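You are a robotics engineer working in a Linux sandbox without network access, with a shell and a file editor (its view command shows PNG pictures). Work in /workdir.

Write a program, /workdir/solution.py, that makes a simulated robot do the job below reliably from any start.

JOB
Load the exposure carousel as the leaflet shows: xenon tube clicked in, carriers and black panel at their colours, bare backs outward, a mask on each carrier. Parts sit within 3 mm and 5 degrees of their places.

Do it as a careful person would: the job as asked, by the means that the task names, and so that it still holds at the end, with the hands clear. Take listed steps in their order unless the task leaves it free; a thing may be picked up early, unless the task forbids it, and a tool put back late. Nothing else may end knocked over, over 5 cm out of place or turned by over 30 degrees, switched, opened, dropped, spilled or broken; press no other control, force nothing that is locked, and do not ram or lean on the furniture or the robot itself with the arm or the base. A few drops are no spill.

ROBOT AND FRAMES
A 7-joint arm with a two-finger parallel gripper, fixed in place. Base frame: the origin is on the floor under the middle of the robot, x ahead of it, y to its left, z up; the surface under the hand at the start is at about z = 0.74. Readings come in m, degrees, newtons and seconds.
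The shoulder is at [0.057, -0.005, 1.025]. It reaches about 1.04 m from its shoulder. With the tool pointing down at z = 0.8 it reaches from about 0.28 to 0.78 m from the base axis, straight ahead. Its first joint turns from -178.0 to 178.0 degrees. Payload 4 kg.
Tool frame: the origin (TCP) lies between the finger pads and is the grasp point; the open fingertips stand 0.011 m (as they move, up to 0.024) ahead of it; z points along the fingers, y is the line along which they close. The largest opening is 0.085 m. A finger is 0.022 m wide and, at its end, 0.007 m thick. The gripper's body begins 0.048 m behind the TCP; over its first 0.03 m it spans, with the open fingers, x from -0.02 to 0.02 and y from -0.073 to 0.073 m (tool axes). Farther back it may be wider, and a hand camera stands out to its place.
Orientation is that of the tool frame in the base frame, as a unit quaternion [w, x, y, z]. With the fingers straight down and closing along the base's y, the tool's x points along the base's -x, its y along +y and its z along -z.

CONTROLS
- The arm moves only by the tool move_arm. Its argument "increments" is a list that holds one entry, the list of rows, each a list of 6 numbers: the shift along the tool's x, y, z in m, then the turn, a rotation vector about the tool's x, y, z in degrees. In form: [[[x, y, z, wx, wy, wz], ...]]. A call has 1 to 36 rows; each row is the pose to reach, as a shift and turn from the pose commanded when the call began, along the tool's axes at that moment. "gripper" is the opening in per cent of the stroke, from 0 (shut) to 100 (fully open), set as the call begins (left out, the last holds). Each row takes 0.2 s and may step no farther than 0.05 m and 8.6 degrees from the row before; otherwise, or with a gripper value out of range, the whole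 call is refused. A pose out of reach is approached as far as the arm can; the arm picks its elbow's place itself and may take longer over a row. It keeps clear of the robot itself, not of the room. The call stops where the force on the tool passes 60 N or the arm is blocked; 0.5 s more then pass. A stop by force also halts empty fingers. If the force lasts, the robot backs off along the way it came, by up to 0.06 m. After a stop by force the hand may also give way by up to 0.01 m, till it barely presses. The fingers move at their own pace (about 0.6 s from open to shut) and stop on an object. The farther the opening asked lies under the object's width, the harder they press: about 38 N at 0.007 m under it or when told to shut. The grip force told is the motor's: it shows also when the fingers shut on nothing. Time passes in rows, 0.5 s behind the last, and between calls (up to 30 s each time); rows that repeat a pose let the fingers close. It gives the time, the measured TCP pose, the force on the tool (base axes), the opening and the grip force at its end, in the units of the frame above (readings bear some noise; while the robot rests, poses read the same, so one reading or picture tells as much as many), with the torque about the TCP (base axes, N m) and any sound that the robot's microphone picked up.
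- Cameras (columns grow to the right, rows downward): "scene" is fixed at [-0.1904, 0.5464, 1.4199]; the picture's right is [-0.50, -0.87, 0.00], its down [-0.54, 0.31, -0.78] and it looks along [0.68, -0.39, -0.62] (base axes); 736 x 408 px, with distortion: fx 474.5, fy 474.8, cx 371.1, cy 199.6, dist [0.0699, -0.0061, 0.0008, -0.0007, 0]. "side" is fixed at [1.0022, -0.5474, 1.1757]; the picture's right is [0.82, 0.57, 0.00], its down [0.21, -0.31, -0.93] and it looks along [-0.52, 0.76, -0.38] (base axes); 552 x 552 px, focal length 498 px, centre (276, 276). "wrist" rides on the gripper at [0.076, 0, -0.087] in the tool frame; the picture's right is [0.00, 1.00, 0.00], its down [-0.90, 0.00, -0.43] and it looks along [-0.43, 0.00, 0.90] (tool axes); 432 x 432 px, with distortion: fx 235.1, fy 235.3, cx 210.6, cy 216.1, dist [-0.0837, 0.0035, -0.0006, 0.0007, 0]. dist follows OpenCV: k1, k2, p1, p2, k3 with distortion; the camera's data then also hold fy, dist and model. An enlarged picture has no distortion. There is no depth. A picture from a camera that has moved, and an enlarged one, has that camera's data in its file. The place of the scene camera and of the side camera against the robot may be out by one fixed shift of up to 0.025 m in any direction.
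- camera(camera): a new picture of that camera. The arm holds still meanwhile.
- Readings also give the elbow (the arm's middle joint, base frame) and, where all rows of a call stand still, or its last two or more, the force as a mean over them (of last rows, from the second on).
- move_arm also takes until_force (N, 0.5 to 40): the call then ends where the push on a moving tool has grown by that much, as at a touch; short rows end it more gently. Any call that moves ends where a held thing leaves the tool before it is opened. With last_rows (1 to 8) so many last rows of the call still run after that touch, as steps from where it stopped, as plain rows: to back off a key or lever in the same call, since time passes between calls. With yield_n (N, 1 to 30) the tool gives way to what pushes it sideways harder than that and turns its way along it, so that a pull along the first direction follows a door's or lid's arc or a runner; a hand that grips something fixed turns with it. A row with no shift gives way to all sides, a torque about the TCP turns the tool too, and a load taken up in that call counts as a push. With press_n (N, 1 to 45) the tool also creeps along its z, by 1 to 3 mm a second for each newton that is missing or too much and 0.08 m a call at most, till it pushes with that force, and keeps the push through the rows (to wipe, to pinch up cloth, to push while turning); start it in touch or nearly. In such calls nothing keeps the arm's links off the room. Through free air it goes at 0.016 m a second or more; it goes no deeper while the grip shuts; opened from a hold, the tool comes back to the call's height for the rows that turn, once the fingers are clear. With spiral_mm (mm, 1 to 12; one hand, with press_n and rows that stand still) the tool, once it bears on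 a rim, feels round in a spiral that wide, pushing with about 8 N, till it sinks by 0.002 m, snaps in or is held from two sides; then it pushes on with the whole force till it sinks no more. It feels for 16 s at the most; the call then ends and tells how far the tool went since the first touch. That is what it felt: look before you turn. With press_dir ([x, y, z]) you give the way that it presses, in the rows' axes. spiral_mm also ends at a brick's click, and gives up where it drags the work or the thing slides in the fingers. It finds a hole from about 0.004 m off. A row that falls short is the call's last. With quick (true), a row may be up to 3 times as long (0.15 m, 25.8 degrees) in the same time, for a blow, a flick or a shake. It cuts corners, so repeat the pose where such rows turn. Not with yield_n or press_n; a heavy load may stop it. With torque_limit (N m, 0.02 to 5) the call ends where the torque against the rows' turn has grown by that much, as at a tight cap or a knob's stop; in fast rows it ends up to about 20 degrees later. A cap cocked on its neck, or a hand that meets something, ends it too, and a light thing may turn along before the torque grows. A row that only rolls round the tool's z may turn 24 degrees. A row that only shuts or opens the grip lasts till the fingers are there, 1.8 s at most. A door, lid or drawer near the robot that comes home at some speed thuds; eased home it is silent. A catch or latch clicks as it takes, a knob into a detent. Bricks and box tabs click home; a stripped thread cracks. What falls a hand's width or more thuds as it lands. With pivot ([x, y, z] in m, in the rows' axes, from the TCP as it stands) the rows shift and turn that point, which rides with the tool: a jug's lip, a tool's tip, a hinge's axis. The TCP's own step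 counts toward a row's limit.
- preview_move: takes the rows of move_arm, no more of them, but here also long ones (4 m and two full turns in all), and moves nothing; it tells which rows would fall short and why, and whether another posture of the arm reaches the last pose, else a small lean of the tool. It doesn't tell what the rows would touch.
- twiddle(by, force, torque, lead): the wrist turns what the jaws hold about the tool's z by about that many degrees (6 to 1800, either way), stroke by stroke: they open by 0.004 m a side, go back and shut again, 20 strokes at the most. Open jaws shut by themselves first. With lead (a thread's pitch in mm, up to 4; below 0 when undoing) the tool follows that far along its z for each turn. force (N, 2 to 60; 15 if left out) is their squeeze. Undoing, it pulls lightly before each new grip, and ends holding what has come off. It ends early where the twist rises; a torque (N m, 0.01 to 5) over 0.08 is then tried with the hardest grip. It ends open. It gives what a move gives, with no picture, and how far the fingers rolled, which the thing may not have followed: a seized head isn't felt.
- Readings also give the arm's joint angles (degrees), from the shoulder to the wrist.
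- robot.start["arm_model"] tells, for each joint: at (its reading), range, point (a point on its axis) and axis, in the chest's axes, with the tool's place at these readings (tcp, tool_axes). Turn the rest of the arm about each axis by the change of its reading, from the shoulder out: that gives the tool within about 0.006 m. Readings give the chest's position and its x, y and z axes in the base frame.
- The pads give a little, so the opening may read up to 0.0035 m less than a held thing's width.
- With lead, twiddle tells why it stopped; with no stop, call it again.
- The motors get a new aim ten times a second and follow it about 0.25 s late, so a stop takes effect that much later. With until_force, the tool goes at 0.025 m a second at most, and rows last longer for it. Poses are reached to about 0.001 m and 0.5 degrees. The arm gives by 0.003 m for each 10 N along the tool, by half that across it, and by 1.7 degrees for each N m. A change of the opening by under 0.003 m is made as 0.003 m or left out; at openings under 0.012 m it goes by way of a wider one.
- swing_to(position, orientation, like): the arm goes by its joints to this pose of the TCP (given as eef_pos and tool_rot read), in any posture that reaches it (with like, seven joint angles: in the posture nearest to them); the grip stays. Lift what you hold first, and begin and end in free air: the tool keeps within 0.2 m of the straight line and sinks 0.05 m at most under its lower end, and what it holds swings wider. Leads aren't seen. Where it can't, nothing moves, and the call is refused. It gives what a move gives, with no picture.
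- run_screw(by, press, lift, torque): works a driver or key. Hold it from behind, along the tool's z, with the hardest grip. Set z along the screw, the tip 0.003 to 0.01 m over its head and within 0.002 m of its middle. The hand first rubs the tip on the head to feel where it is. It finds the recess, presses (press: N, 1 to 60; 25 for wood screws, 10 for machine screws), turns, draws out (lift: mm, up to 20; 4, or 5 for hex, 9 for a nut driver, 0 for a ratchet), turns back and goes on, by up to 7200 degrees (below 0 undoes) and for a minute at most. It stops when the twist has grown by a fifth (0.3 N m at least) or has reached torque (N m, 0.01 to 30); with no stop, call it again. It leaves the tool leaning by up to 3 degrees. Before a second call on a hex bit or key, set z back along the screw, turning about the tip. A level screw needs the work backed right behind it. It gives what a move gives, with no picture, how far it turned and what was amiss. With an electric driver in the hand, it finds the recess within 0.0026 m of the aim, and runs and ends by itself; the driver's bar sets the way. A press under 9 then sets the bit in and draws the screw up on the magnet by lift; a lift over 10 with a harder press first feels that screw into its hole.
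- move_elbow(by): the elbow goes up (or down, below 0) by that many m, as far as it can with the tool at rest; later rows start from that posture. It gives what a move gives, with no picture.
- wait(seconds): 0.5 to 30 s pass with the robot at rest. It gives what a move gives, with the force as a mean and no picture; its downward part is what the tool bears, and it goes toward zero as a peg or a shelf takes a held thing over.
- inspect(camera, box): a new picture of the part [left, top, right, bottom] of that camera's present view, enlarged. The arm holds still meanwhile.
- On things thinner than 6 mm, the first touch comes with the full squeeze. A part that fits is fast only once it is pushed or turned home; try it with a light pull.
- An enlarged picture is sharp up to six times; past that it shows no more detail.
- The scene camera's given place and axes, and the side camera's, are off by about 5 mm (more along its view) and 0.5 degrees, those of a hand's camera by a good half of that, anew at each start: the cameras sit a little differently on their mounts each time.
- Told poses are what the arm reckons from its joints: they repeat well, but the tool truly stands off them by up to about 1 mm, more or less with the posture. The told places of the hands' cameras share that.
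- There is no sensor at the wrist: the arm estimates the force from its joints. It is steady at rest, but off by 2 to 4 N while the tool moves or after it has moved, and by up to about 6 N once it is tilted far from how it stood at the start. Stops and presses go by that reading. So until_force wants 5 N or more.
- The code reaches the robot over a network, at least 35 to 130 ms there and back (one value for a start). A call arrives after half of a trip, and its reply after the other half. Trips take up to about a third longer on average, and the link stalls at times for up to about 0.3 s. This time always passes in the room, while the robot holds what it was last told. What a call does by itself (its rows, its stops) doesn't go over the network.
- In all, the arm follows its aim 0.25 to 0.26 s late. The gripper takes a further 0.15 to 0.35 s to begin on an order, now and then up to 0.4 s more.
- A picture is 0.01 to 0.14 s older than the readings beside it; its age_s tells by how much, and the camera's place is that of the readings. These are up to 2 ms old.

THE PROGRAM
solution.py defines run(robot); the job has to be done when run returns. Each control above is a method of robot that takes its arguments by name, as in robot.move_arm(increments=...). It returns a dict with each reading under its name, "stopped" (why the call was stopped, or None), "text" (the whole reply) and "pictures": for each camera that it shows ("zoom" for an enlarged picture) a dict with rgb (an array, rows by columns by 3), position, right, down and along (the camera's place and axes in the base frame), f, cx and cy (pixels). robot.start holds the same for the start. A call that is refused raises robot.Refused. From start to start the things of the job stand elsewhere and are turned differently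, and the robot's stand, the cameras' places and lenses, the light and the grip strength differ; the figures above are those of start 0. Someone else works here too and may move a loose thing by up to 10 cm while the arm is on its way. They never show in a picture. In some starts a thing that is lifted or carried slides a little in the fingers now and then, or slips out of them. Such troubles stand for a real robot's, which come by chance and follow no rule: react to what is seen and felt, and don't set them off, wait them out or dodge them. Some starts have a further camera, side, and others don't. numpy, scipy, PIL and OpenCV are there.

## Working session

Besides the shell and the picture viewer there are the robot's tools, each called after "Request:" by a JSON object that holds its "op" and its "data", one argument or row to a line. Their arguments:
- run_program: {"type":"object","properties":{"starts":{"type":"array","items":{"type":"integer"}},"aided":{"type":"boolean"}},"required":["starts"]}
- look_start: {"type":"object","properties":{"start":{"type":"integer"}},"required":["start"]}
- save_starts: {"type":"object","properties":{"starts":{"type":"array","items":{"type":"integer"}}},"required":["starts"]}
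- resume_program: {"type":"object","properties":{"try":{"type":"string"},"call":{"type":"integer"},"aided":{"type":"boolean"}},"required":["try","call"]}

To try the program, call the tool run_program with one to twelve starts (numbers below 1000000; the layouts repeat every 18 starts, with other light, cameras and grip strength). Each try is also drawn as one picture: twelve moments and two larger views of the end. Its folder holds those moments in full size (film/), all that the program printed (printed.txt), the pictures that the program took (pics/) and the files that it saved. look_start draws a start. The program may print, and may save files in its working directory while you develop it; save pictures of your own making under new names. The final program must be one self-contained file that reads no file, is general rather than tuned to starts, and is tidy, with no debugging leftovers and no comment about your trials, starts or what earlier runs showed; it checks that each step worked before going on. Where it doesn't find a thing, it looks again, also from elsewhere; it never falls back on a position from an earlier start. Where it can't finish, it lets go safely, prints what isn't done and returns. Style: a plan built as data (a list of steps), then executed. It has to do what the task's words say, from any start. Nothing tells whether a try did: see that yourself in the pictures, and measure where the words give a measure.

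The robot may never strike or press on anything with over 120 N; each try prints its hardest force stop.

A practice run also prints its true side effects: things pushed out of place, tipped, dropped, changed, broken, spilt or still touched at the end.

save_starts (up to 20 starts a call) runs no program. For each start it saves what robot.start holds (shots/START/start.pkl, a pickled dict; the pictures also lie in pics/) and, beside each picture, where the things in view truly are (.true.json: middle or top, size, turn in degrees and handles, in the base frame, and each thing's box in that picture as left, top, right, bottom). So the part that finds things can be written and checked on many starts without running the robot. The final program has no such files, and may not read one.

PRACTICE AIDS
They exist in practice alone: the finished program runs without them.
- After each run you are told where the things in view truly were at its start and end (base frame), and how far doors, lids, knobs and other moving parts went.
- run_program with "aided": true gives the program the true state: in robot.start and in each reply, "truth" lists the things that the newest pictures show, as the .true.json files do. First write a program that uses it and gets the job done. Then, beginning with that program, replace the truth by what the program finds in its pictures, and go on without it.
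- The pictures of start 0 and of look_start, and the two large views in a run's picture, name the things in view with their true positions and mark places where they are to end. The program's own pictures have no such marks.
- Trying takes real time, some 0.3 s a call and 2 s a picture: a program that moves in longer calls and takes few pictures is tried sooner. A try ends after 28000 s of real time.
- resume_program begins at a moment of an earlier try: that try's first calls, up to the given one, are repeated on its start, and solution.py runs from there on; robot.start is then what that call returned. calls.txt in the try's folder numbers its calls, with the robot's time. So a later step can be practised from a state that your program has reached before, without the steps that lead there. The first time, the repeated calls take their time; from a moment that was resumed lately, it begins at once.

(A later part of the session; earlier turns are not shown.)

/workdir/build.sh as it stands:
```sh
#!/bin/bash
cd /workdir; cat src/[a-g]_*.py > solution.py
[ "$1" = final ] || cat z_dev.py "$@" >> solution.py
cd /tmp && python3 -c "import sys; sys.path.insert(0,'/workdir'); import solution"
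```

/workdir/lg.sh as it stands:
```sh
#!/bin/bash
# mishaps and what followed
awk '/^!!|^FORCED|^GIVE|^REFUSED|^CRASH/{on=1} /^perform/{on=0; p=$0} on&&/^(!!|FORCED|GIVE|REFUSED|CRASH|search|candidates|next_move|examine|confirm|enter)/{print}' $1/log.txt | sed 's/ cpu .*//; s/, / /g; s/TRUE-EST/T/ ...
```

```bash
cd /workdir; for s in 103 128 133; do grep -E "^(spot_rack|take_stock|!!|REF)" runs/018_start$s/log.txt; done; grep -A14 "^spot_rack 8" runs/018_start128/log.txt | cut -c1-170; ./build.sh
```

```text
spot_rack 8 ([335.9, 645.8, 750.0], [0.0, 0.0, 143.1]) 4
spot_rack 12 ([335.3, 650.7, 750.0], [0.0, 0.0, -36.7]) 6
take_stock 52 -> [] [] cpu 16.3
spot_rack 8 None 0
spot_rack 16 ([299.3, 622.7, 750.0], [0.0, 0.0, -49.1]) 6
take_stock 62 -> [] [] cpu 20.3
spot_rack 8 ([237.6, 464.6, 750.0], [0.0, 0.0, -27.6]) 4
spot_rack 12 ([178.7, 495.5, 750.0], [0.0, 0.0, -27.8]) 6
take_stock 55 -> [] [] cpu 15.9
spot_rack 8 None 0
     46 move_ 4  61.3 [0.4218, -0.0686, 1.1287] [-2.1, -0.1, 0.6] 0.0853 0.1 [10, -11, 16, 106, 6, 60, -6] 
     48 move_ 6  64.1 [0.5821, 0.0758, 1.1286] [-0.9, 0.1, 1.7] 0.0853 0.0 [16, 11, 10, 84, -3, 60, 3] 
     50 move_ 8  66.4 [0.3035, 0.109, 1.1287] [-1.1, 0.4, 1.0] 0.0853 0.1 [24, -25, 0, 114, 0, 66, 1] 
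     52 move_ 8  68.7 [0.5126, 0.3088, 1.1289] [-2.5, -0.3, 1.3] 0.0853 0.0 [29, 15, -7, 80, 3, 61, -2] 
     54 move_ 9  71.2 [0.223, 0.2113, 1.129] [-1.2, -1.2, 0.2] 0.0853 0.0 [32, -26, -9, 114, -9, 67, 12] 
     56 move_ 8  73.6 [0.2808, 0.5017, 1.1293] [-1.5, -0.3, 1.9] 0.0853 0.0 [44, 17, -30, 79, 12, 62, -9] 
     58 move_ 8  76.0 [0.1141, 0.2622, 1.1293] [-0.6, 1.1, 1.0] 0.0853 0.1 [40, -27, -17, 114, -18, 69, 24] 
     60 move_ 0 {'by': 0.2} 77.3 [0.1143, 0.2621, 1.129] [-0.7, 0.1, 0.4] 0.0853 0.1 [55, -26, -11, 114, -11, 67, 15] {'out of reach, approached as far as the arm can': '
     61 move_ 6  80.5 [0.0122, 0.4448, 1.1289] [-0.4, -0.3, 1.1] 0.0853 0.0 [76, 1, -20, 96, 0, 58, 0] 
spot_rack 16 ([299.3, 622.7, 750.0], [0.0, 0.0, -49.1]) 6
take_stock 62 -> [] [] cpu 20.3
perform 62 ===== tube to the centre
next_move 62 -> tube cost 0.0+0.0 spot 0.104 side 120 tilt 0 slant 0/0 open 0.032 rel 0.0 final from [333.8, 521.6, 750.0] cpu 0.3
     63 move_ 1 {'gripper': 100.0} 99.0 [0.0115, 0.4456, 1.1286] [0.5, 0.2, -0.5] 0.0853 0.0 [76, 1, -20, 95, 1, 58, -1] 
```

Request:
{"op": "run_program", "data": {
  "starts": [136,137,138,139,140,141,142,143,144,145,146,147]
}}

```text
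start 136: the program ran to its end; ended at 889 s after 664 calls; force stops 0; side effects: none; picture: runs/019_start136/film.png
truly, at the start (base frame, m): red specimen carrier middle [0.269, 0.479, 0.81], turned -21.0 degrees; cover mask middle [0.565, 0.036, 0.759], turned -62.0 degrees; yellow specimen carrier middle [0.179, 0.427, 0.81], turned -21.0 degrees; cover mask middle [0.641, 0.046, 0.759], turned -127.0 degrees; green specimen carrier middle [0.146, 0.526, 0.81], turned -21.0 degrees; cover mask middle [0.641, -0.08, 0.759], turned -108.0 degrees; blue specimen carrier middle [0.241, 0.404, 0.81], turned -21.0 degrees; cover mask middle [0.685, 0.139, 0.759], turned -121.0 degrees; purple specimen carrier middle [0.331, 0.455, 0.81], turned -21.0 degrees; cover mask middle [0.665, -0.012, 0.759], turned 117.0 degrees; orange specimen carrier middle [0.208, 0.502, 0.81], turned -21.0 degrees; cover mask middle [0.596, -0.039, 0.759], turned 95.0 degrees; black panel middle [0.117, 0.451, 0.81], turned -21.0 degrees; filter cylinder middle [0.647, 0.247, 0.802], turned 108.0 degrees; filter cover middle [0.757, 0.067, 0.75], turned -140.0 degrees; xenon tube middle [0.302, 0.38, 0.806], turned -21.0 degrees
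truly, at the end (base frame, m): red specimen carrier middle [0.459, 0.246, 0.81], turned 136.0 degrees; cover mask middle [0.538, 0.372, 0.785], turned 161.0 degrees; yellow specimen carrier middle [0.522, 0.225, 0.81], turned -174.0 degrees; cover mask middle [0.585, 0.325, 0.785], turned -71.0 degrees; green specimen carrier middle [0.577, 0.26, 0.81], turned -122.0 degrees; cover mask middle [0.578, 0.26, 0.785], turned -122.0 degrees; blue specimen carrier middle [0.585, 0.325, 0.81], turned -70.0 degrees; cover mask middle [0.46, 0.246, 0.785], turned -45.0 degrees; purple specimen carrier middle [0.538, 0.372, 0.81], turned -19.0 degrees; cover mask middle [0.472, 0.364, 0.785], turned -148.0 degrees; orange specimen carrier middle [0.472, 0.364, 0.81], turned 32.0 degrees; cover mask middle [0.521, 0.225, 0.785], turned 6.0 degrees; black panel middle [0.437, 0.308, 0.81], turned 84.0 degrees; filter cylinder middle [0.512, 0.3, 0.812], turned 20.0 degrees; filter cover middle [0.512, 0.299, 0.877], turned 65.0 degrees; xenon tube middle [0.513, 0.301, 0.806], turned 169.0 degrees
The carousel is loaded.

start 137: the program ran to its end; ended at 803 s after 639 calls; force stops 0; side effects: none; picture: runs/019_start137/film.png
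truly, at the start (base frame, m): red specimen carrier middle [0.367, 0.333, 0.81], turned -70.0 degrees; cover mask middle [0.427, 0.142, 0.759], turned 84.0 degrees; yellow specimen carrier middle [0.269, 0.367, 0.81], turned -70.0 degrees; cover mask middle [0.675, -0.036, 0.759], turned 69.0 degrees; green specimen carrier middle [0.322, 0.457, 0.81], turned -70.0 degrees; cover mask middle [0.602, -0.072, 0.759], turned -119.0 degrees; blue specimen carrier middle [0.292, 0.305, 0.81], turned -70.0 degrees; cover mask middle [0.567, 0.035, 0.759], turned 82.0 degrees; purple specimen carrier middle [0.39, 0.271, 0.81], turned -70.0 degrees; cover mask middle [0.637, 0.13, 0.759], turned -58.0 degrees; orange specimen carrier middle [0.344, 0.395, 0.81], turned -70.0 degrees; cover mask middle [0.735, -0.085, 0.759], turned 168.0 degrees; black panel middle [0.247, 0.429, 0.81], turned -70.0 degrees; filter cylinder middle [0.728, 0.081, 0.802], turned 9.0 degrees; filter cover middle [0.704, 0.301, 0.75], turned 136.0 degrees; xenon tube middle [0.314, 0.243, 0.806], turned -70.0 degrees
truly, at the end (base frame, m): red specimen carrier middle [0.494, 0.211, 0.81], turned 135.0 degrees; cover mask middle [0.62, 0.289, 0.785], turned -71.0 degrees; yellow specimen carrier middle [0.556, 0.19, 0.81], turned -173.0 degrees; cover mask middle [0.507, 0.33, 0.785], turned 32.0 degrees; green specimen carrier middle [0.613, 0.224, 0.81], turned -122.0 degrees; cover mask middle [0.612, 0.224, 0.785], turned -122.0 degrees; blue specimen carrier middle [0.62, 0.29, 0.81], turned -71.0 degrees; cover mask middle [0.572, 0.337, 0.785], turned -19.0 degrees; purple specimen carrier middle [0.573, 0.337, 0.81], turned -19.0 degrees; cover mask middle [0.556, 0.19, 0.785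], turned 7.0 degrees; orange specimen carrier middle [0.507, 0.329, 0.81], turned 32.0 degrees; cover mask middle [0.494, 0.212, 0.785], turned -45.0 degrees; black panel middle [0.472, 0.274, 0.81], turned 84.0 degrees; filter cylinder middle [0.547, 0.265, 0.812], turned 21.0 degrees; filter cover middle [0.546, 0.264, 0.877], turned 135.0 degrees; xenon tube middle [0.548, 0.265, 0.806], turned 169.0 degrees
The carousel is loaded.

start 138: the program ran to its end; ended at 1123 s after 785 calls; force stops 0; side effects: none; picture: runs/019_start138/film.png
truly, at the start (base frame, m): red specimen carrier middle [0.272, 0.401, 0.81], turned -49.0 degrees; cover mask middle [0.567, 0.073, 0.759], turned 115.0 degrees; yellow specimen carrier middle [0.168, 0.398, 0.81], turned -49.0 degrees; cover mask middle [0.701, 0.078, 0.759], turned -123.0 degrees; green specimen carrier middle [0.185, 0.5, 0.81], turned -49.0 degrees; cover mask middle [0.668, -0.048, 0.759], turned 93.0 degrees; blue specimen carrier middle [0.211, 0.348, 0.81], turned -49.0 degrees; cover mask middle [0.609, 0.158, 0.759], turned 118.0 degrees; purple specimen carrier middle [0.315, 0.351, 0.81], turned -49.0 degrees; cover mask middle [0.62, 0.03, 0.759], turned 112.0 degrees; orange specimen carrier middle [0.228, 0.45, 0.81], turned -49.0 degrees; cover mask middle [0.803, 0.114, 0.759], turned 74.0 degrees; black panel middle [0.125, 0.448, 0.81], turned -49.0 degrees; filter cylinder middle [0.536, -0.023, 0.802], turned -49.0 degrees; filter cover middle [0.459, 0.131, 0.75], turned -146.0 degrees; xenon tube middle [0.254, 0.298, 0.806], turned -49.0 degrees
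truly, at the end (base frame, m): red specimen carrier middle [0.459, 0.247, 0.81], turned 135.0 degrees; cover mask middle [0.585, 0.326, 0.785], turned -71.0 degrees; yellow specimen carrier middle [0.521, 0.225, 0.81], turned -173.0 degrees; cover mask middle [0.521, 0.225, 0.785], turned -173.0 degrees; green specimen carrier middle [0.577, 0.261, 0.81], turned -122.0 degrees; cover mask middle [0.577, 0.261, 0.785], turned 58.0 degrees; blue specimen carrier middle [0.585, 0.325, 0.81], turned -71.0 degrees; cover mask middle [0.46, 0.246, 0.785], turned 135.0 degrees; purple specimen carrier middle [0.538, 0.372, 0.81], turned -19.0 degrees; cover mask middle [0.472, 0.364, 0.785], turned 32.0 degrees; orange specimen carrier middle [0.472, 0.365, 0.81], turned 32.0 degrees; cover mask middle [0.538, 0.372, 0.785], turned -20.0 degrees; black panel middle [0.437, 0.31, 0.81], turned 84.0 degrees; filter cylinder middle [0.512, 0.301, 0.812], turned -69.0 degrees; filter cover middle [0.511, 0.3, 0.877], turned 88.0 degrees; xenon tube middle [0.513, 0.301, 0.806], turned -7.0 degrees
The carousel is loaded.

start 139: the program ran to its end; ended at 841 s after 638 calls; force stops 0; side effects: none; picture: runs/019_start139/film.png
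truly, at the start (base frame, m): red specimen carrier middle [0.386, 0.663, 0.81], turned -37.0 degrees; cover mask middle [0.513, 0.164, 0.759], turned -123.0 degrees; yellow specimen carrier middle [0.285, 0.638, 0.81], turned -37.0 degrees; cover mask middle [0.672, 0.096, 0.759], turned -93.0 degrees; green specimen carrier middle [0.28, 0.742, 0.81], turned -37.0 degrees; cover mask middle [0.619, -0.002, 0.759], turned -34.0 degrees; blue specimen carrier middle [0.338, 0.599, 0.81], turned -37.0 degrees; cover mask middle [0.674, 0.351, 0.759], turned -59.0 degrees; purple specimen carrier middle [0.439, 0.624, 0.81], turned -37.0 degrees; cover mask middle [0.622, 0.324, 0.759], turned 76.0 degrees; orange specimen carrier middle [0.333, 0.702, 0.81], turned -37.0 degrees; cover mask middle [0.612, 0.183, 0.759], turned -21.0 degrees; black panel middle [0.232, 0.678, 0.81], turned -37.0 degrees; filter cylinder middle [0.318, 0.418, 0.802], turned 4.0 degrees; filter cover middle [0.494, 0.234, 0.75], turned -24.0 degrees; xenon tube middle [0.391, 0.56, 0.806], turned -37.0 degrees
truly, at the end (base frame, m): red specimen carrier middle [0.423, 0.353, 0.81], turned 135.0 degrees; cover mask middle [0.549, 0.431, 0.785], turned 110.0 degrees; yellow specimen carrier middle [0.486, 0.331, 0.81], turned -173.0 degrees; cover mask middle [0.542, 0.366, 0.785], turned -123.0 degrees; green specimen carrier middle [0.542, 0.366, 0.81], turned -122.0 degrees; cover mask middle [0.437, 0.471, 0.785], turned 32.0 degrees; blue specimen carrier middle [0.549, 0.431, 0.81], turned -71.0 degrees; cover mask middle [0.502, 0.478, 0.785], turned 161.0 degrees; purple specimen carrier middle [0.502, 0.479, 0.81], turned -19.0 degrees; cover mask middle [0.422, 0.353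, 0.785], turned 135.0 degrees; orange specimen carrier middle [0.437, 0.471, 0.81], turned 32.0 degrees; cover mask middle [0.486, 0.331, 0.785], turned 7.0 degrees; black panel middle [0.401, 0.415, 0.81], turned 84.0 degrees; filter cylinder middle [0.477, 0.406, 0.812], turned -145.0 degrees; filter cover middle [0.477, 0.405, 0.877], turned 173.0 degrees; xenon tube middle [0.477, 0.407, 0.806], turned -140.0 degrees
The carousel is loaded.

start 140: the program ran to its end; ended at 795 s after 612 calls; force stops 0; side effects: none; picture: runs/019_start140/film.png
truly, at the start (base frame, m): red specimen carrier middle [0.35, 0.559, 0.81], turned -66.0 degrees; cover mask middle [0.559, 0.183, 0.759], turned 123.0 degrees; yellow specimen carrier middle [0.25, 0.587, 0.81], turned -66.0 degrees; cover mask middle [0.656, 0.083, 0.759], turned 107.0 degrees; green specimen carrier middle [0.296, 0.679, 0.81], turned -66.0 degrees; cover mask middle [0.728, 0.016, 0.759], turned -161.0 degrees; blue specimen carrier middle [0.276, 0.526, 0.81], turned -66.0 degrees; cover mask middle [0.697, 0.276, 0.759], turned 36.0 degrees; purple specimen carrier middle [0.376, 0.498, 0.81], turned -66.0 degrees; cover mask middle [0.655, 0.171, 0.759], turned -40.0 degrees; orange specimen carrier middle [0.323, 0.619, 0.81], turned -66.0 degrees; cover mask middle [0.748, 0.163, 0.759], turned -114.0 degrees; black panel middle [0.223, 0.647, 0.81], turned -66.0 degrees; filter cylinder middle [0.529, 0.259, 0.802], turned -143.0 degrees; filter cover middle [0.793, 0.254, 0.75], turned 0.0 degrees; xenon tube middle [0.303, 0.466, 0.806], turned -66.0 degrees
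truly, at the end (base frame, m): red specimen carrier middle [0.494, 0.353, 0.81], turned 135.0 degrees; cover mask middle [0.556, 0.331, 0.785], turned 8.0 degrees; yellow specimen carrier middle [0.556, 0.331, 0.81], turned -173.0 degrees; cover mask middle [0.612, 0.366, 0.785], turned 58.0 degrees; green specimen carrier middle [0.613, 0.366, 0.81], turned -122.0 degrees; cover mask middle [0.494, 0.353, 0.785], turned -45.0 degrees; blue specimen carrier middle [0.62, 0.432, 0.81], turned -71.0 degrees; cover mask middle [0.574, 0.478, 0.785], turned -20.0 degrees; purple specimen carrier middle [0.574, 0.478, 0.81], turned -20.0 degrees; cover mask middle [0.507, 0.471, 0.785], turned 32.0 degrees; orange specimen carrier middle [0.508, 0.471, 0.81], turned 32.0 degrees; cover mask middle [0.619, 0.432, 0.785], turned -71.0 degrees; black panel middle [0.472, 0.415, 0.81], turned 84.0 degrees; filter cylinder middle [0.548, 0.407, 0.812], turned -128.0 degrees; filter cover middle [0.547, 0.406, 0.877], turned -41.0 degrees; xenon tube middle [0.548, 0.407, 0.806], turned 49.0 degrees
The carousel is loaded.

start 141: the program ran to its end; ended at 905 s after 675 calls; force stops 0; side effects: none; picture: runs/019_start141/film.png
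truly, at the start (base frame, m): red specimen carrier middle [0.303, 0.548, 0.81], turned -48.0 degrees; cover mask middle [0.407, 0.182, 0.759], turned -11.0 degrees; yellow specimen carrier middle [0.2, 0.543, 0.81], turned -48.0 degrees; cover mask middle [0.523, 0.066, 0.759], turned 93.0 degrees; green specimen carrier middle [0.215, 0.646, 0.81], turned -48.0 degrees; cover mask middle [0.626, 0.008, 0.759], turned -80.0 degrees; blue specimen carrier middle [0.244, 0.495, 0.81], turned -48.0 degrees; cover mask middle [0.579, 0.208, 0.759], turned 101.0 degrees; purple specimen carrier middle [0.348, 0.5, 0.81], turned -48.0 degrees; cover mask middle [0.454, 0.097, 0.759], turned -17.0 degrees; orange specimen carrier middle [0.259, 0.597, 0.81], turned -48.0 degrees; cover mask middle [0.634, 0.072, 0.759], turned -44.0 degrees; black panel middle [0.155, 0.592, 0.81], turned -48.0 degrees; filter cylinder middle [0.617, 0.366, 0.802], turned -138.0 degrees; filter cover middle [0.675, 0.169, 0.75], turned 116.0 degrees; xenon tube middle [0.289, 0.446, 0.806], turned -48.0 degrees
truly, at the end (base frame, m): red specimen carrier middle [0.423, 0.283, 0.81], turned 135.0 degrees; cover mask middle [0.437, 0.4, 0.785], turned 32.0 degrees; yellow specimen carrier middle [0.486, 0.261, 0.81], turned -173.0 degrees; cover mask middle [0.548, 0.361, 0.785], turned 110.0 degrees; green specimen carrier middle [0.542, 0.295, 0.81], turned -122.0 degrees; cover mask middle [0.541, 0.295, 0.785], turned -122.0 degrees; blue specimen carrier middle [0.549, 0.361, 0.81], turned -70.0 degrees; cover mask middle [0.502, 0.408, 0.785], turned -19.0 degrees; purple specimen carrier middle [0.502, 0.408, 0.81], turned -19.0 degrees; cover mask middle [0.486, 0.26, 0.785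], turned 7.0 degrees; orange specimen carrier middle [0.437, 0.4, 0.81], turned 33.0 degrees; cover mask middle [0.423, 0.283, 0.785], turned -45.0 degrees; black panel middle [0.401, 0.344, 0.81], turned 84.0 degrees; filter cylinder middle [0.477, 0.335, 0.812], turned -165.0 degrees; filter cover middle [0.476, 0.335, 0.877], turned 173.0 degrees; xenon tube middle [0.477, 0.336, 0.806], turned -20.0 degrees
The carousel is loaded.

start 142: the program ran to its end; ended at 814 s after 640 calls; force stops 0; side effects: none; picture: runs/019_start142/film.png
truly, at the start (base frame, m): red specimen carrier middle [0.327, 0.404, 0.81], turned -70.0 degrees; cover mask middle [0.493, 0.057, 0.759], turned -145.0 degrees; yellow specimen carrier middle [0.229, 0.438, 0.81], turned -70.0 degrees; cover mask middle [0.569, -0.018, 0.759], turned -26.0 degrees; green specimen carrier middle [0.281, 0.527, 0.81], turned -70.0 degrees; cover mask middle [0.648, 0.004, 0.759], turned -59.0 degrees; blue specimen carrier middle [0.252, 0.376, 0.81], turned -70.0 degrees; cover mask middle [0.684, 0.217, 0.759], turned -103.0 degrees; purple specimen carrier middle [0.35, 0.342, 0.81], turned -70.0 degrees; cover mask middle [0.685, 0.139, 0.759], turned -47.0 degrees; orange specimen carrier middle [0.304, 0.465, 0.81], turned -70.0 degrees; cover mask middle [0.746, -0.108, 0.759], turned 176.0 degrees; black panel middle [0.206, 0.499, 0.81], turned -70.0 degrees; filter cylinder middle [0.779, 0.193, 0.802], turned -94.0 degrees; filter cover middle [0.583, 0.092, 0.75], turned -126.0 degrees; xenon tube middle [0.275, 0.314, 0.806], turned -70.0 degrees
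truly, at the end (base frame, m): red specimen carrier middle [0.494, 0.212, 0.81], turned 135.0 degrees; cover mask middle [0.507, 0.33, 0.785], turned -147.0 degrees; yellow specimen carrier middle [0.556, 0.19, 0.81], turned -174.0 degrees; cover mask middle [0.62, 0.29, 0.785], turned 109.0 degrees; green specimen carrier middle [0.612, 0.225, 0.81], turned -122.0 degrees; cover mask middle [0.555, 0.19, 0.785], turned 6.0 degrees; blue specimen carrier middle [0.62, 0.29, 0.81], turned -71.0 degrees; cover mask middle [0.494, 0.212, 0.785], turned 135.0 degrees; purple specimen carrier middle [0.574, 0.337, 0.81], turned -20.0 degrees; cover mask middle [0.612, 0.226, 0.785], turned 57.0 degrees; orange specimen carrier middle [0.508, 0.33, 0.81], turned 33.0 degrees; cover mask middle [0.573, 0.337, 0.785], turned 161.0 degrees; black panel middle [0.472, 0.274, 0.81], turned 84.0 degrees; filter cylinder middle [0.548, 0.265, 0.812], turned 168.0 degrees; filter cover middle [0.547, 0.263, 0.877], turned 32.0 degrees; xenon tube middle [0.548, 0.265, 0.806], turned 34.0 degrees
The carousel is loaded.

start 143: the program ran to its end; ended at 1127 s after 810 calls; force stops 0; side effects: none; picture: runs/019_start143/film.png
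truly, at the start (base frame, m): red specimen carrier middle [0.298, 0.541, 0.81], turned -23.0 degrees; cover mask middle [0.516, 0.065, 0.759], turned -83.0 degrees; yellow specimen carrier middle [0.206, 0.492, 0.81], turned -23.0 degrees; cover mask middle [0.532, 0.0, 0.759], turned 17.0 degrees; green specimen carrier middle [0.176, 0.592, 0.81], turned -23.0 degrees; cover mask middle [0.604, -0.036, 0.759], turned 55.0 degrees; blue specimen carrier middle [0.267, 0.467, 0.81], turned -23.0 degrees; cover mask middle [0.448, 0.066, 0.759], turned -40.0 degrees; purple specimen carrier middle [0.358, 0.515, 0.81], turned -23.0 degrees; cover mask middle [0.722, 0.033, 0.759], turned 84.0 degrees; orange specimen carrier middle [0.237, 0.566, 0.81], turned -23.0 degrees; cover mask middle [0.616, -0.101, 0.759], turned -155.0 degrees; black panel middle [0.145, 0.518, 0.81], turned -23.0 degrees; filter cylinder middle [0.624, 0.277, 0.802], turned 138.0 degrees; filter cover middle [0.748, 0.133, 0.75], turned -106.0 degrees; xenon tube middle [0.328, 0.441, 0.806], turned -23.0 degrees
truly, at the end (base frame, m): red specimen carrier middle [0.388, 0.247, 0.81], turned 136.0 degrees; cover mask middle [0.514, 0.325, 0.785], turned 110.0 degrees; yellow specimen carrier middle [0.451, 0.225, 0.81], turned -173.0 degrees; cover mask middle [0.388, 0.247, 0.785], turned 135.0 degrees; green specimen carrier middle [0.507, 0.26, 0.81], turned -122.0 degrees; cover mask middle [0.402, 0.365, 0.785], turned 31.0 degrees; blue specimen carrier middle [0.514, 0.325, 0.81], turned -71.0 degrees; cover mask middle [0.506, 0.26, 0.785], turned 57.0 degrees; purple specimen carrier middle [0.467, 0.372, 0.81], turned -19.0 degrees; cover mask middle [0.451, 0.224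, 0.785], turned 7.0 degrees; orange specimen carrier middle [0.402, 0.365, 0.81], turned 32.0 degrees; cover mask middle [0.468, 0.371, 0.785], turned 161.0 degrees; black panel middle [0.366, 0.31, 0.81], turned 83.0 degrees; filter cylinder middle [0.441, 0.3, 0.812], turned -124.0 degrees; filter cover middle [0.441, 0.3, 0.877], turned -26.0 degrees; xenon tube middle [0.442, 0.301, 0.806], turned -71.0 degrees
The carousel is loaded.

start 144: the program ran to its end; ended at 821 s after 630 calls; force stops 0; side effects: none; picture: runs/019_start144/film.png
truly, at the start (base frame, m): red specimen carrier middle [0.35, 0.389, 0.81], turned -64.0 degrees; cover mask middle [0.665, 0.032, 0.759], turned 93.0 degrees; yellow specimen carrier middle [0.249, 0.413, 0.81], turned -64.0 degrees; cover mask middle [0.628, -0.066, 0.759], turned -52.0 degrees; green specimen carrier middle [0.291, 0.508, 0.81], turned -64.0 degrees; cover mask middle [0.723, -0.11, 0.759], turned -71.0 degrees; blue specimen carrier middle [0.278, 0.354, 0.81], turned -64.0 degrees; cover mask middle [0.517, 0.067, 0.759], turned 69.0 degrees; purple specimen carrier middle [0.379, 0.33, 0.81], turned -64.0 degrees; cover mask middle [0.711, -0.033, 0.759], turned 40.0 degrees; orange specimen carrier middle [0.321, 0.448, 0.81], turned -64.0 degrees; cover mask middle [0.809, -0.077, 0.759], turned -87.0 degrees; black panel middle [0.22, 0.472, 0.81], turned -64.0 degrees; filter cylinder middle [0.813, 0.173, 0.802], turned -89.0 degrees; filter cover middle [0.799, 0.047, 0.75], turned 139.0 degrees; xenon tube middle [0.308, 0.295, 0.806], turned -64.0 degrees
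truly, at the end (base frame, m): red specimen carrier middle [0.53, 0.176, 0.81], turned 135.0 degrees; cover mask middle [0.53, 0.176, 0.785], turned 135.0 degrees; yellow specimen carrier middle [0.592, 0.154, 0.81], turned -174.0 degrees; cover mask middle [0.647, 0.189, 0.785], turned 58.0 degrees; green specimen carrier middle [0.648, 0.189, 0.81], turned -122.0 degrees; cover mask middle [0.592, 0.154, 0.785], turned -173.0 degrees; blue specimen carrier middle [0.655, 0.255, 0.81], turned -71.0 degrees; cover mask middle [0.655, 0.255, 0.785], turned -70.0 degrees; purple specimen carrier middle [0.609, 0.302, 0.81], turned -19.0 degrees; cover mask middle [0.543, 0.296, 0.785], turned 32.0 degrees; orange specimen carrier middle [0.543, 0.295, 0.81], turned 32.0 degrees; cover mask middle [0.609, 0.302, 0.785], turned 160.0 degrees; black panel middle [0.508, 0.238, 0.81], turned 83.0 degrees; filter cylinder middle [0.583, 0.23, 0.812], turned -167.0 degrees; filter cover middle [0.582, 0.23, 0.877], turned -99.0 degrees; xenon tube middle [0.583, 0.23, 0.806], turned -71.0 degrees
The carousel is loaded.

start 145: the program ran to its end; ended at 833 s after 642 calls; force stops 0; side effects: none; picture: runs/019_start145/film.png
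truly, at the start (base frame, m): red specimen carrier middle [0.302, 0.515, 0.81], turned -26.0 degrees; cover mask middle [0.537, 0.099, 0.759], turned -171.0 degrees; yellow specimen carrier middle [0.208, 0.472, 0.81], turned -26.0 degrees; cover mask middle [0.737, 0.097, 0.759], turned -127.0 degrees; green specimen carrier middle [0.184, 0.572, 0.81], turned -26.0 degrees; cover mask middle [0.668, 0.103, 0.759], turned -18.0 degrees; blue specimen carrier middle [0.267, 0.443, 0.81], turned -26.0 degrees; cover mask middle [0.618, 0.221, 0.759], turned 81.0 degrees; purple specimen carrier middle [0.362, 0.486, 0.81], turned -26.0 degrees; cover mask middle [0.72, 0.226, 0.759], turned 59.0 degrees; orange specimen carrier middle [0.243, 0.543, 0.81], turned -26.0 degrees; cover mask middle [0.628, 0.008, 0.759], turned -99.0 degrees; black panel middle [0.149, 0.5, 0.81], turned -26.0 degrees; filter cylinder middle [0.662, -0.072, 0.802], turned 20.0 degrees; filter cover middle [0.504, 0.178, 0.75], turned 165.0 degrees; xenon tube middle [0.327, 0.414, 0.806], turned -26.0 degrees
truly, at the end (base frame, m): red specimen carrier middle [0.494, 0.282, 0.81], turned 135.0 degrees; cover mask middle [0.613, 0.295, 0.785], turned -123.0 degrees; yellow specimen carrier middle [0.556, 0.26, 0.81], turned -173.0 degrees; cover mask middle [0.507, 0.401, 0.785], turned -147.0 degrees; green specimen carrier middle [0.613, 0.296, 0.81], turned -122.0 degrees; cover mask middle [0.62, 0.36, 0.785], turned 109.0 degrees; blue specimen carrier middle [0.62, 0.361, 0.81], turned -71.0 degrees; cover mask middle [0.494, 0.282, 0.785], turned 134.0 degrees; purple specimen carrier middle [0.573, 0.408, 0.81], turned -18.0 degrees; cover mask middle [0.572, 0.409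, 0.785], turned -18.0 degrees; orange specimen carrier middle [0.508, 0.4, 0.81], turned 33.0 degrees; cover mask middle [0.556, 0.26, 0.785], turned -173.0 degrees; black panel middle [0.472, 0.345, 0.81], turned 83.0 degrees; filter cylinder middle [0.547, 0.336, 0.812], turned -171.0 degrees; filter cover middle [0.546, 0.336, 0.877], turned -37.0 degrees; xenon tube middle [0.548, 0.336, 0.806], turned -20.0 degrees
The carousel is loaded.

start 146: the program ran to its end; ended at 1043 s after 741 calls; force stops 0; side effects: none; picture: runs/019_start146/film.png
truly, at the start (base frame, m): red specimen carrier middle [0.351, 0.624, 0.81], turned -49.0 degrees; cover mask middle [0.498, 0.169, 0.759], turned -44.0 degrees; yellow specimen carrier middle [0.247, 0.622, 0.81], turned -49.0 degrees; cover mask middle [0.597, 0.117, 0.759], turned -141.0 degrees; green specimen carrier middle [0.265, 0.724, 0.81], turned -49.0 degrees; cover mask middle [0.661, 0.046, 0.759], turned -136.0 degrees; blue specimen carrier middle [0.29, 0.572, 0.81], turned -49.0 degrees; cover mask middle [0.369, 0.265, 0.759], turned 169.0 degrees; purple specimen carrier middle [0.394, 0.574, 0.81], turned -49.0 degrees; cover mask middle [0.431, 0.204, 0.759], turned -126.0 degrees; orange specimen carrier middle [0.308, 0.674, 0.81], turned -49.0 degrees; cover mask middle [0.761, 0.18, 0.759], turned -43.0 degrees; black panel middle [0.204, 0.672, 0.81], turned -49.0 degrees; filter cylinder middle [0.645, 0.28, 0.802], turned 1.0 degrees; filter cover middle [0.798, 0.262, 0.75], turned 108.0 degrees; xenon tube middle [0.333, 0.522, 0.806], turned -49.0 degrees
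truly, at the end (base frame, m): red specimen carrier middle [0.424, 0.353, 0.81], turned 136.0 degrees; cover mask middle [0.487, 0.33, 0.785], turned -174.0 degrees; yellow specimen carrier middle [0.486, 0.331, 0.81], turned -174.0 degrees; cover mask middle [0.541, 0.366, 0.785], turned -121.0 degrees; green specimen carrier middle [0.542, 0.366, 0.81], turned -121.0 degrees; cover mask middle [0.424, 0.353, 0.785], turned -44.0 degrees; blue specimen carrier middle [0.549, 0.432, 0.81], turned -71.0 degrees; cover mask middle [0.502, 0.479, 0.785], turned -19.0 degrees; purple specimen carrier middle [0.502, 0.479, 0.81], turned -19.0 degrees; cover mask middle [0.437, 0.472, 0.785], turned -148.0 degrees; orange specimen carrier middle [0.437, 0.472, 0.81], turned 32.0 degrees; cover mask middle [0.55, 0.431, 0.785], turned 109.0 degrees; black panel middle [0.401, 0.415, 0.81], turned 83.0 degrees; filter cylinder middle [0.477, 0.407, 0.812], turned 144.0 degrees; filter cover middle [0.477, 0.406, 0.877], turned 70.0 degrees; xenon tube middle [0.477, 0.407, 0.806], turned -21.0 degrees
The carousel is loaded.

start 147: the program ran to its end; ended at 895 s after 675 calls; force stops 0; side effects: none; picture: runs/019_start147/film.png
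truly, at the start (base frame, m): red specimen carrier middle [0.333, 0.411, 0.81], turned -21.0 degrees; cover mask middle [0.597, 0.047, 0.759], turned 140.0 degrees; yellow specimen carrier middle [0.243, 0.359, 0.81], turned -21.0 degrees; cover mask middle [0.673, -0.103, 0.759], turned -158.0 degrees; green specimen carrier middle [0.21, 0.457, 0.81], turned -21.0 degrees; cover mask middle [0.734, -0.152, 0.759], turned 173.0 degrees; blue specimen carrier middle [0.305, 0.336, 0.81], turned -21.0 degrees; cover mask middle [0.54, 0.028, 0.759], turned 90.0 degrees; purple specimen carrier middle [0.395, 0.388, 0.81], turned -21.0 degrees; cover mask middle [0.731, -0.005, 0.759], turned 8.0 degrees; orange specimen carrier middle [0.271, 0.434, 0.81], turned -21.0 degrees; cover mask middle [0.779, -0.105, 0.759], turned 126.0 degrees; black panel middle [0.181, 0.382, 0.81], turned -21.0 degrees; filter cylinder middle [0.762, 0.189, 0.802], turned -36.0 degrees; filter cover middle [0.844, -0.058, 0.75], turned -138.0 degrees; xenon tube middle [0.367, 0.313, 0.806], turned -21.0 degrees
truly, at the end (base frame, m): red specimen carrier middle [0.529, 0.176, 0.81], turned 135.0 degrees; cover mask middle [0.592, 0.155, 0.785], turned -174.0 degrees; yellow specimen carrier middle [0.592, 0.154, 0.81], turned -174.0 degrees; cover mask middle [0.543, 0.294, 0.785], turned -148.0 degrees; green specimen carrier middle [0.648, 0.189, 0.81], turned -122.0 degrees; cover mask middle [0.656, 0.254, 0.785], turned -70.0 degrees; blue specimen carrier middle [0.656, 0.255, 0.81], turned -71.0 degrees; cover mask middle [0.648, 0.189, 0.785], turned 58.0 degrees; purple specimen carrier middle [0.608, 0.301, 0.81], turned -19.0 degrees; cover mask middle [0.53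, 0.176, 0.785], turned 135.0 degrees; orange specimen carrier middle [0.542, 0.294, 0.81], turned 32.0 degrees; cover mask middle [0.608, 0.302, 0.785], turned 161.0 degrees; black panel middle [0.507, 0.239, 0.81], turned 83.0 degrees; filter cylinder middle [0.583, 0.23, 0.812], turned -102.0 degrees; filter cover middle [0.583, 0.23, 0.877], turned -24.0 degrees; xenon tube middle [0.583, 0.23, 0.806], turned 158.0 degrees
The carousel is loaded.
```

```bash
cd /workdir; ls runs/019_start138; cat runs/019_start138/printed.txt | tail -3 | cut -c1-300; for s in $(seq 136 147); do echo "== $s"; ./lg.sh runs/019_start$s 170 | head -34; done
```

```text
calls.txt
film
film.png
log.txt
pics
printed.txt
rec.jsonl
solution.py
truth0.json
The carousel is loaded.
== 136
!! 124 cover>centre/t/examine it is not where it was seen
confirm 129 -> cover False  
candidates 137 -> 4 [(0.86 [744 -15 750] 0) (0.86 [744 -15 750] 0) (0.86 [744 -15 750] 0)]
candidates 145 -> 6 [(0.91 [744 -15 750] 0) (0.91 [744 -15 750] 0) (0.9 [744 -15 750] 0)]
search 145 -> cover ([744.6 -15.6 740.0] [-0.0 0.0 172.9]) 
next_move 145 -> cover cost 0.0+0.2 spot 0.02 side -90 tilt 0 slant 0/0 open 0.072 rel 0.0 final from [744.6 -15.6 740.0]
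examine 151 -> 
enter 179 -> True
confirm 183 -> cover True  
== 137
== 138
!! 130 cover>centre/t/put slip
confirm 135 -> cover False  
candidates 145 -> 4 [(0.66 [479 263 781] 31) (0.51 [513 300 865] 8) (0.46 [478 257 778] 13)]
candidates 153 -> 6 [(0.75 [480 263 781] 30) (0.56 [478 260 782] 11) (0.53 [477 261 777] 7)]
search 153 -> cover ([484.1 266.8 772.9] [-30.9 0.0 135.4]) 
next_move 153 -> cover cost 1.7+1.4 spot 0.02 side -120 tilt 15 slant 19/15 open 0.072 rel 0.0 final from [484.1 266.8 772.9]
examine 159 -> 
!! 169 cover>centre/t/put slip
confirm 176 -> cover False  
candidates 185 -> 4 [(0.75 [477 265 779] 28) (0.5 [475 264 776] 19) (0.47 [474 264 773] 3)]
candidates 193 -> 6 [(0.81 [477 265 781] 30) (0.62 [476 264 784] 42) (0.58 [476 265 776] 15)]
search 193 -> cover ([480.9 269.5 772.5] [-30.8 -0.0 142.6]) 
next_move 193 -> cover cost 1.6+1.4 spot 0.02 side -90 tilt 15 slant 16/15 open 0.072 rel 0.0 final from [480.9 269.5 772.5]
examine 199 -> 
enter 218 -> True
confirm 222 -> cover True  
!! 242 green>green/t/put slip
confirm 247 -> green False  
candidates 255 -> 4 [(0.86 [479 408 760] 72) (0.65 [479 407 762] 108) (0.64 [483 388 766] 105)]
candidates 264 -> 6 [(0.88 [479 408 761] 71) (0.68 [479 407 761] 108) (0.64 [483 388 766] 105)]
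search 264 -> green ([468.8 464.9 742.8] [-71.8 -0.5 -169.4]) 
next_move 264 -> green cost 18.7+69.3 spot 0.08 side 90 tilt 90 slant 18/0 open 0.061 rel 0.0 ('STAGE' ([400.1 428.3 744.0] [-90.0 0.0 45.0])) from [468.8 464.9 742.8]
examine 270 -> 
next_move 292 -> green cost 30.5+13.6 spot 0.102 side -90 tilt 30 slant 60/30 open 0.061 rel 0.0 final from [400.1 428.3 744.0]
examine 300 -> 
enter 325 -> True
confirm 330 -> green True  
== 139
== 140
== 141
== 142
== 143
!! 110 cylinder>centre/t/put the hand did not get down to its place
next_move 130 -> cylinder cost 0.0+12.0 spot 0.109 side 0 tilt 0 slant 0/0 open 0.07 rel 0.0 final from [656.9 175.5 740.0]
!! 136 cylinder>centre/t/examine it is not where it was seen
confirm 141 -> cylinder False  
candidates 149 -> 4 [(0.77 [671 221 766] 90) (0.76 [671 221 766] 90) (0.75 [671 221 766] 90)]
candidates 157 -> 6 [(0.67 [671 221 766] 90) (0.67 [671 221 766] 90) (0.67 [671 221 766] 89)]
search 157 -> cylinder ([731.6 237.9 767.0] [-90.0 -0.0 105.4]) 
next_move 157 -> cylinder cost 11.2+15.0 spot 0.109 side -60 tilt 60 slant 41/60 open 0.07 rel 0.0 final from [731.6 237.9 767.0]
examine 164 -> 
!! 172 cylinder>centre/t/put slip
confirm 179 -> cylinder False  
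candidates 187 -> 4 [(0.79 [635 130 766] 89) (0.79 [635 130 766] 89) (0.79 [635 130 766] 90)]
candidates 195 -> 6 [(0.7 [635 130 766] 90) (0.7 [635 129 766] 89) (0.7 [635 130 766] 89)]
search 195 -> cylinder ([575.7 111.4 767.0] [-90.0 0.0 -72.6]) 
next_move 195 -> cylinder cost 11.3+15.0 spot 0.109 side 60 tilt 60 slant 41/60 open 0.07 rel 0.0 final from [575.7 111.4 767.0]
examine 202 -> 
enter 229 -> True
confirm 235 -> cylinder True  
!! 455 purple>purple/t/put slip
confirm 460 -> purple False  
candidates 468 -> 4 [(0.69 [359 514 810] 0) (0.69 [359 514 810] 0) (0.69 [359 514 810] 0)]
candidates 477 -> 6 [(0.78 [360 514 810] 0) (0.78 [359 514 810] 0) (0.77 [359 514 810] 0)]
search 477 -> purple ([360.0 514.6 750.0] [-0.0 0.0 -23.0]) 
next_move 477 -> purple cost 0.0+2.6 spot 0.102 side 90 tilt 0 slant 0/0 open 0.061 rel 0.0 final from [360.0 514.6 750.0]
examine 483 -> 
enter 500 -> True
confirm 504 -> purple True  
== 144
== 145
== 146
!! 187 yellow>yellow/t/put slip
confirm 192 -> yellow False  
candidates 200 -> 4 [(0.85 [247 622 810] 0) (0.85 [247 623 810] 0) (0.85 [248 622 810] 0)]
candidates 209 -> 6 [(0.83 [248 622 810] 0) (0.83 [248 622 810] 0) (0.82 [248 622 810] 0)]
search 209 -> yellow ([248.2 622.7 750.0] [0.0 -0.0 -49.6]) 
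next_move 209 -> yellow cost 5.8+2.7 spot 0.102 side 90 tilt 0 slant 0/0 open 0.052 rel 0.0 final from [248.2 622.7 750.0]
examine 215 -> 
enter 238 -> True
confirm 243 -> yellow True  
!! 381 orange>orange/t/put slip
confirm 386 -> orange False  
candidates 394 -> 4 [(0.83 [308 674 810] 0) (0.83 [308 674 810] 0) (0.83 [308 674 810] 0)]
candidates 403 -> 6 [(0.84 [308 674 810] 0) (0.84 [308 674 810] 0) (0.84 [308 674 810] 0)]
search 403 -> orange ([308.6 674.8 750.0] [0.0 0.0 -48.1]) 
next_move 403 -> orange cost 1.8+5.6 spot 0.102 side 90 tilt 8 slant 8/8 open 0.061 rel 0.0 final from [308.6 674.8 750.0]
examine 409 -> 
enter 424 -> True
confirm 428 -> orange True  
!! 445 mask>red/t/put slip
confirm 451 -> mask False  
candidates 460 -> 4 [(0.84 [379 272 746] 89) (0.84 [379 272 746] 91) (0.83 [379 272 746] 89)]
candidates 469 -> 6 [(0.89 [379 272 746] 89) (0.89 [379 272 746] 89) (0.89 [379 272 746] 89)]
search 469 -> mask ([382.0 290.9 746.6] [-90.0 -0.0 172.1]) 
next_move 469 -> mask cost 0.0+5.9 spot 0.028 side 0 tilt 0 slant 0/0 open 0.0292 rel 0.036 final from [661.3 46.9 740.0]
examine 475 -> 
enter 495 -> True
confirm 499 -> mask True  
== 147
!! 57 tube>centre/t/put slip
candidates 67 -> 4 [(0.63 [367 311 806] 0) (0.63 [367 311 806] 0) (0.63 [367 312 806] 0)]
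candidates 75 -> 6 [(0.66 [367 311 806] 0) (0.66 [367 311 806] 0) (0.66 [367 311 806] 0)]
search 75 -> tube ([367.6 311.9 750.0] [-0.0 0.0 -9.9]) 
next_move 75 -> tube cost 0.0+0.0 spot 0.104 side 120 tilt 0 slant 0/0 open 0.032 rel 0.0 final from [367.6 311.9 750.0]
examine 81 -> 
enter 99 -> True
confirm 104 -> tube True  
!! 310 red>red/t/put slip
confirm 315 -> red False  
candidates 323 -> 4 [(0.82 [386 345 810] 0) (0.81 [386 345 810] 0) (0.81 [385 346 810] 0)]
candidates 331 -> 6 [(0.82 [385 345 810] 0) (0.82 [385 346 810] 0) (0.82 [385 345 810] 0)]
search 331 -> red ([385.7 346.0 750.0] [-0.0 -0.0 -75.3]) 
next_move 331 -> red cost 0.0+5.0 spot 0.102 side 90 tilt 0 slant 0/0 open 0.061 rel 0.0 final from [385.7 346.0 750.0]
examine 337 -> 
enter 357 -> True
confirm 362 -> red True  
```

```bash
cd /workdir; awk '/^perform .*cylinder/{on=1} on{print} /^!! 136/{exit}' runs/019_start143/log.txt | cut -c1-230
```

```text
perform 88 ===== cylinder to the centre
next_move 88 -> cylinder cost 0.0+12.0 spot 0.109 side 0 tilt 0 slant 0/0 open 0.07 rel 0.0 final from [627.2, 277.1, 740.0] cpu 1.5
     89 move_ 1 {'gripper': 100.0} 131.4 [0.453, 0.3097, 0.9334] [-0.7, -1.1, 0.5] 0.0853 0.1 [35, 32, -5, 85, 3, 64, -120] 
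     90 move_ 13  134.8 [0.579, 0.2546, 0.9307] [0.5, 0.2, 0.9] 0.0853 0.1 [12, 45, -29, 66, 21, 74, -15] 
  fit 91 examine 0.47 [-1.3, 0.6, -0.0] [0.0, 0.0, 0.0]
     92 move_ 2  135.8 [0.6252, 0.2772, 0.9299] [0.4, -1.4, 1.9] 0.0853 0.0 [16, 52, -27, 50, 21, 82, -12] 
     93 move_ 2 {'until_force': 15} 137.5 [0.626, 0.2767, 0.9035] [-0.5, 0.9, 2.5] 0.0853 0.3 [16, 53, -27, 53, 22, 78, -13] 
  fit 94 examine 0.48 [-0.3, -0.4, -0.4] [0.0, 0.0, 0.0]
  fit 94 examine 0.54 [-0.4, 0.1, 0.0] [0.0, 0.0, 0.0]
examine 94 ->  cpu 0.3
     95 move_ 1 {'gripper': 82.4} 138.8 [0.6258, 0.2768, 0.9033] [-0.5, 1.0, 2.5] 0.0704 0.0 [16, 53, -27, 53, 22, 78, -13] 
     96 move_ 1 {'until_force': 15} 139.9 [0.6253, 0.2763, 0.8885] [0.5, -0.6, 1.0] 0.0704 0.1 [15, 54, -28, 54, 23, 76, -14] 
     97 move_ 1  140.7 [0.6253, 0.2763, 0.8889] [0.4, -0.5, 0.9] 0.0704 0.0 [15, 54, -28, 54, 23, 76, -14] 
     98 move_ 1  141.4 [0.6259, 0.2773, 0.8892] [0.3, -0.4, 0.1] 0.0704 0.1 [15, 54, -28, 54, 23, 76, -14] 
     99 move_ 1  142.2 [0.6263, 0.2758, 0.889] [-0.1, 0.2, 0.2] 0.0704 0.0 [15, 54, -28, 54, 23, 76, -14] 
     100 move_ 1  142.9 [0.6259, 0.2773, 0.8891] [0.9, -0.2, 0.2] 0.0704 0.1 [15, 54, -28, 54, 23, 76, -14] 
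     101 move_ 6 {'until_force': 8} 144.7 [0.6251, 0.2764, 0.8585] [-0.6, -0.8, 2.6] 0.0704 0.2 [15, 56, -27, 57, 24, 72, -15] 
     102 move_ 1  145.4 [0.6262, 0.2761, 0.8595] [-0.7, -0.5, 2.9] 0.0704 0.1 [15, 56, -27, 57, 24, 72, -15] 
     103 move_ 1  146.2 [0.6257, 0.2763, 0.8593] [-1.4, -0.5, 2.7] 0.0704 0.2 [15, 56, -27, 57, 24, 72, -15] 
     104 move_ 1 {'gripper': 54.1} 148.1 [0.6256, 0.2765, 0.8584] [-0.9, 0.1, 2.3] 0.054 27.6 [15, 56, -27, 57, 24, 72, -15] 
     105 move_ 2  149.0 [0.6256, 0.2765, 0.8584] [-1.0, 0.1, 2.3] 0.054 27.7 [15, 56, -27, 57, 24, 72, -15] 
     106 move_ 4  150.4 [0.6255, 0.2769, 0.9098] [0.7, -1.9, -1.0] 0.0536 27.2 [16, 53, -28, 52, 22, 79, -13] 
     107 move_ 7  152.4 [0.4851, 0.3008, 0.9104] [0.1, -2.5, 0.3] 0.0536 26.5 [25, 37, -18, 82, 12, 63, -72] 
     108 move_ 4  153.9 [0.4857, 0.3016, 0.9896] [1.6, -0.5, 0.4] 0.0536 27.7 [29, 32, -11, 74, 6, 75, -96] 
     109 move_ 3  155.2 [0.4431, 0.3004, 0.9903] [0.5, -2.1, 0.6] 0.0536 27.3 [33, 27, -8, 82, 4, 72, -112] 
     110 move_ 2 {'until_force': 15} 159.5 [0.4445, 0.3011, 0.9141] [0.4, -0.2, 1.4] 0.0536 25.9 [33, 32, -8, 89, 5, 60, -113] {'stopped': 'stopped in row 2: the force on the tool changed by as much a'}
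!! 110 cylinder>centre/t/put the hand did not get down to its place
     111 move_ 6  161.6 [0.443, 0.3012, 0.9896] [-0.5, -0.7, -2.1] 0.0536 25.3 [33, 27, -8, 82, 4, 71, -112] 
     112 move_ 2  162.5 [0.4847, 0.3013, 0.989] [1.2, 0.6, 0.1] 0.0536 26.2 [30, 32, -9, 74, 5, 75, -101] 
     113 move_ 4  163.9 [0.4843, 0.3011, 0.9094] [0.4, -1.3, -1.9] 0.0536 25.7 [28, 36, -12, 82, 8, 62, -87] 
     114 move_ 9  166.4 [0.6548, 0.1741, 0.9101] [1.3, 0.2, 0.7] 0.0536 26.3 [7, 51, -22, 56, 17, 76, -26] 
     115 move_ 1 {'until_force': 15} 168.0 [0.6546, 0.1747, 0.884] [-0.7, -0.6, -1.5] 0.0536 25.3 [7, 52, -21, 58, 18, 73, -26] 
  fit 117 measure_hold 0.11 [-0.4, 0.0, -0.1] [-0.0, -0.0, 0.0]
  fit 117 measure_hold 0.13 [1.9, 0.2, -11.1] [0.1, -0.1, -0.0]
  fit 117 measure_hold 0.13 [-1.2, 0.2, 4.2] [0.1, -0.0, -0.0]
  fit 117 measure_hold 0.16 [6.3, -0.1, -9.0] [-0.1, -0.3, -0.0]
  fit 117 measure_hold 0.15 [4.0, 0.3, 5.3] [0.1, 0.3, -0.0]
  fit 117 measure_hold 0.16 [13.4, 0.1, 5.7] [-0.1, -10.3, -0.0]
     118 move_ 1  169.5 [0.6548, 0.1747, 0.8844] [-0.6, -0.6, -1.3] 0.0536 25.5 [7, 52, -21, 58, 18, 73, -26] 
     119 move_ 10 {'until_force': 7} 172.2 [0.6549, 0.1743, 0.8568] [-1.5, -0.8, -0.5] 0.0536 25.4 [7, 53, -21, 60, 18, 69, -27] 
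lower 119 -> -0.0024 cpu 0.0
     120 move_ 1 {'gripper': 71.8} 173.2 [0.655, 0.1744, 0.8571] [-1.2, -0.6, 0.6] 0.0608 0.1 [7, 53, -21, 60, 18, 69, -27] 
     121 move_ 3  174.3 [0.6547, 0.1747, 0.9306] [-1.1, -1.2, 0.1] 0.0608 0.1 [7, 50, -23, 54, 18, 79, -26] 
     122 move_ 8  177.3 [0.416, 0.3344, 0.9932] [-1.9, -0.1, 1.3] 0.0608 0.1 [19, 32, -41, 80, 22, 75, -1] 
     124 move_ 0 {'by': 0.2} 178.9 [0.4162, 0.3341, 0.9929] [-2.0, -0.1, 0.7] 0.0608 0.0 [30, 28, -20, 81, 10, 72, 8] {'out of reach, approached as far as the arm can': 'row 1'}
     125 move_ 8  181.2 [0.3809, 0.2467, 0.993] [0.6, -0.1, 1.2] 0.0608 0.1 [12, 20, -35, 97, 12, 68, 70] 
     127 move_ 8  184.3 [0.4347, 0.1682, 0.9697] [-0.5, -0.9, 1.5] 0.0608 0.1 [-19, 22, -35, 104, -13, 57, 94] 
     129 move_ 11  187.3 [0.4824, 0.2399, 0.9936] [-0.8, -1.3, 0.3] 0.0608 0.1 [22, 27, -12, 81, 6, 72, 5] 
look_over 130 -> ([253.5, 517.2, 750.0], [0.0, 0.0, -22.6]) [] cpu 2.4
next_move 130 -> cylinder cost 0.0+12.0 spot 0.109 side 0 tilt 0 slant 0/0 open 0.07 rel 0.0 final from [656.9, 175.5, 740.0] cpu 1.5
     131 move_ 1 {'gripper': 100.0} 192.0 [0.4825, 0.2399, 0.9939] [-0.8, -1.4, 0.5] 0.0853 0.1 [22, 27, -12, 81, 6, 72, 5] 
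     132 move_ 5  193.6 [0.6025, 0.1748, 0.9305] [-0.3, 0.1, 1.6] 0.0853 0.1 [17, 40, -1, 69, 1, 70, -18] 
  fit 133 examine 0.06 [-7.0, -6.8, 0.0] [0.0, 0.0, 0.0]
     134 move_ 2  194.7 [0.6557, 0.1742, 0.931] [0.0, -1.1, 1.4] 0.0853 0.0 [16, 48, -1, 54, 1, 78, -16] 
     135 move_ 2 {'until_force': 15} 196.3 [0.6549, 0.1752, 0.9033] [1.0, -0.2, 0.1] 0.0853 0.0 [16, 49, -1, 57, 1, 74, -16] 
  fit 136 examine 0.07 [-10.2, 11.4, 0.0] [0.0, 0.0, 0.0]
  fit 136 examine 0.07 [-1.9, -1.2, 0.0] [0.0, 0.0, 0.0]
!! 136 cylinder>centre/t/examine it is not where it was seen
```

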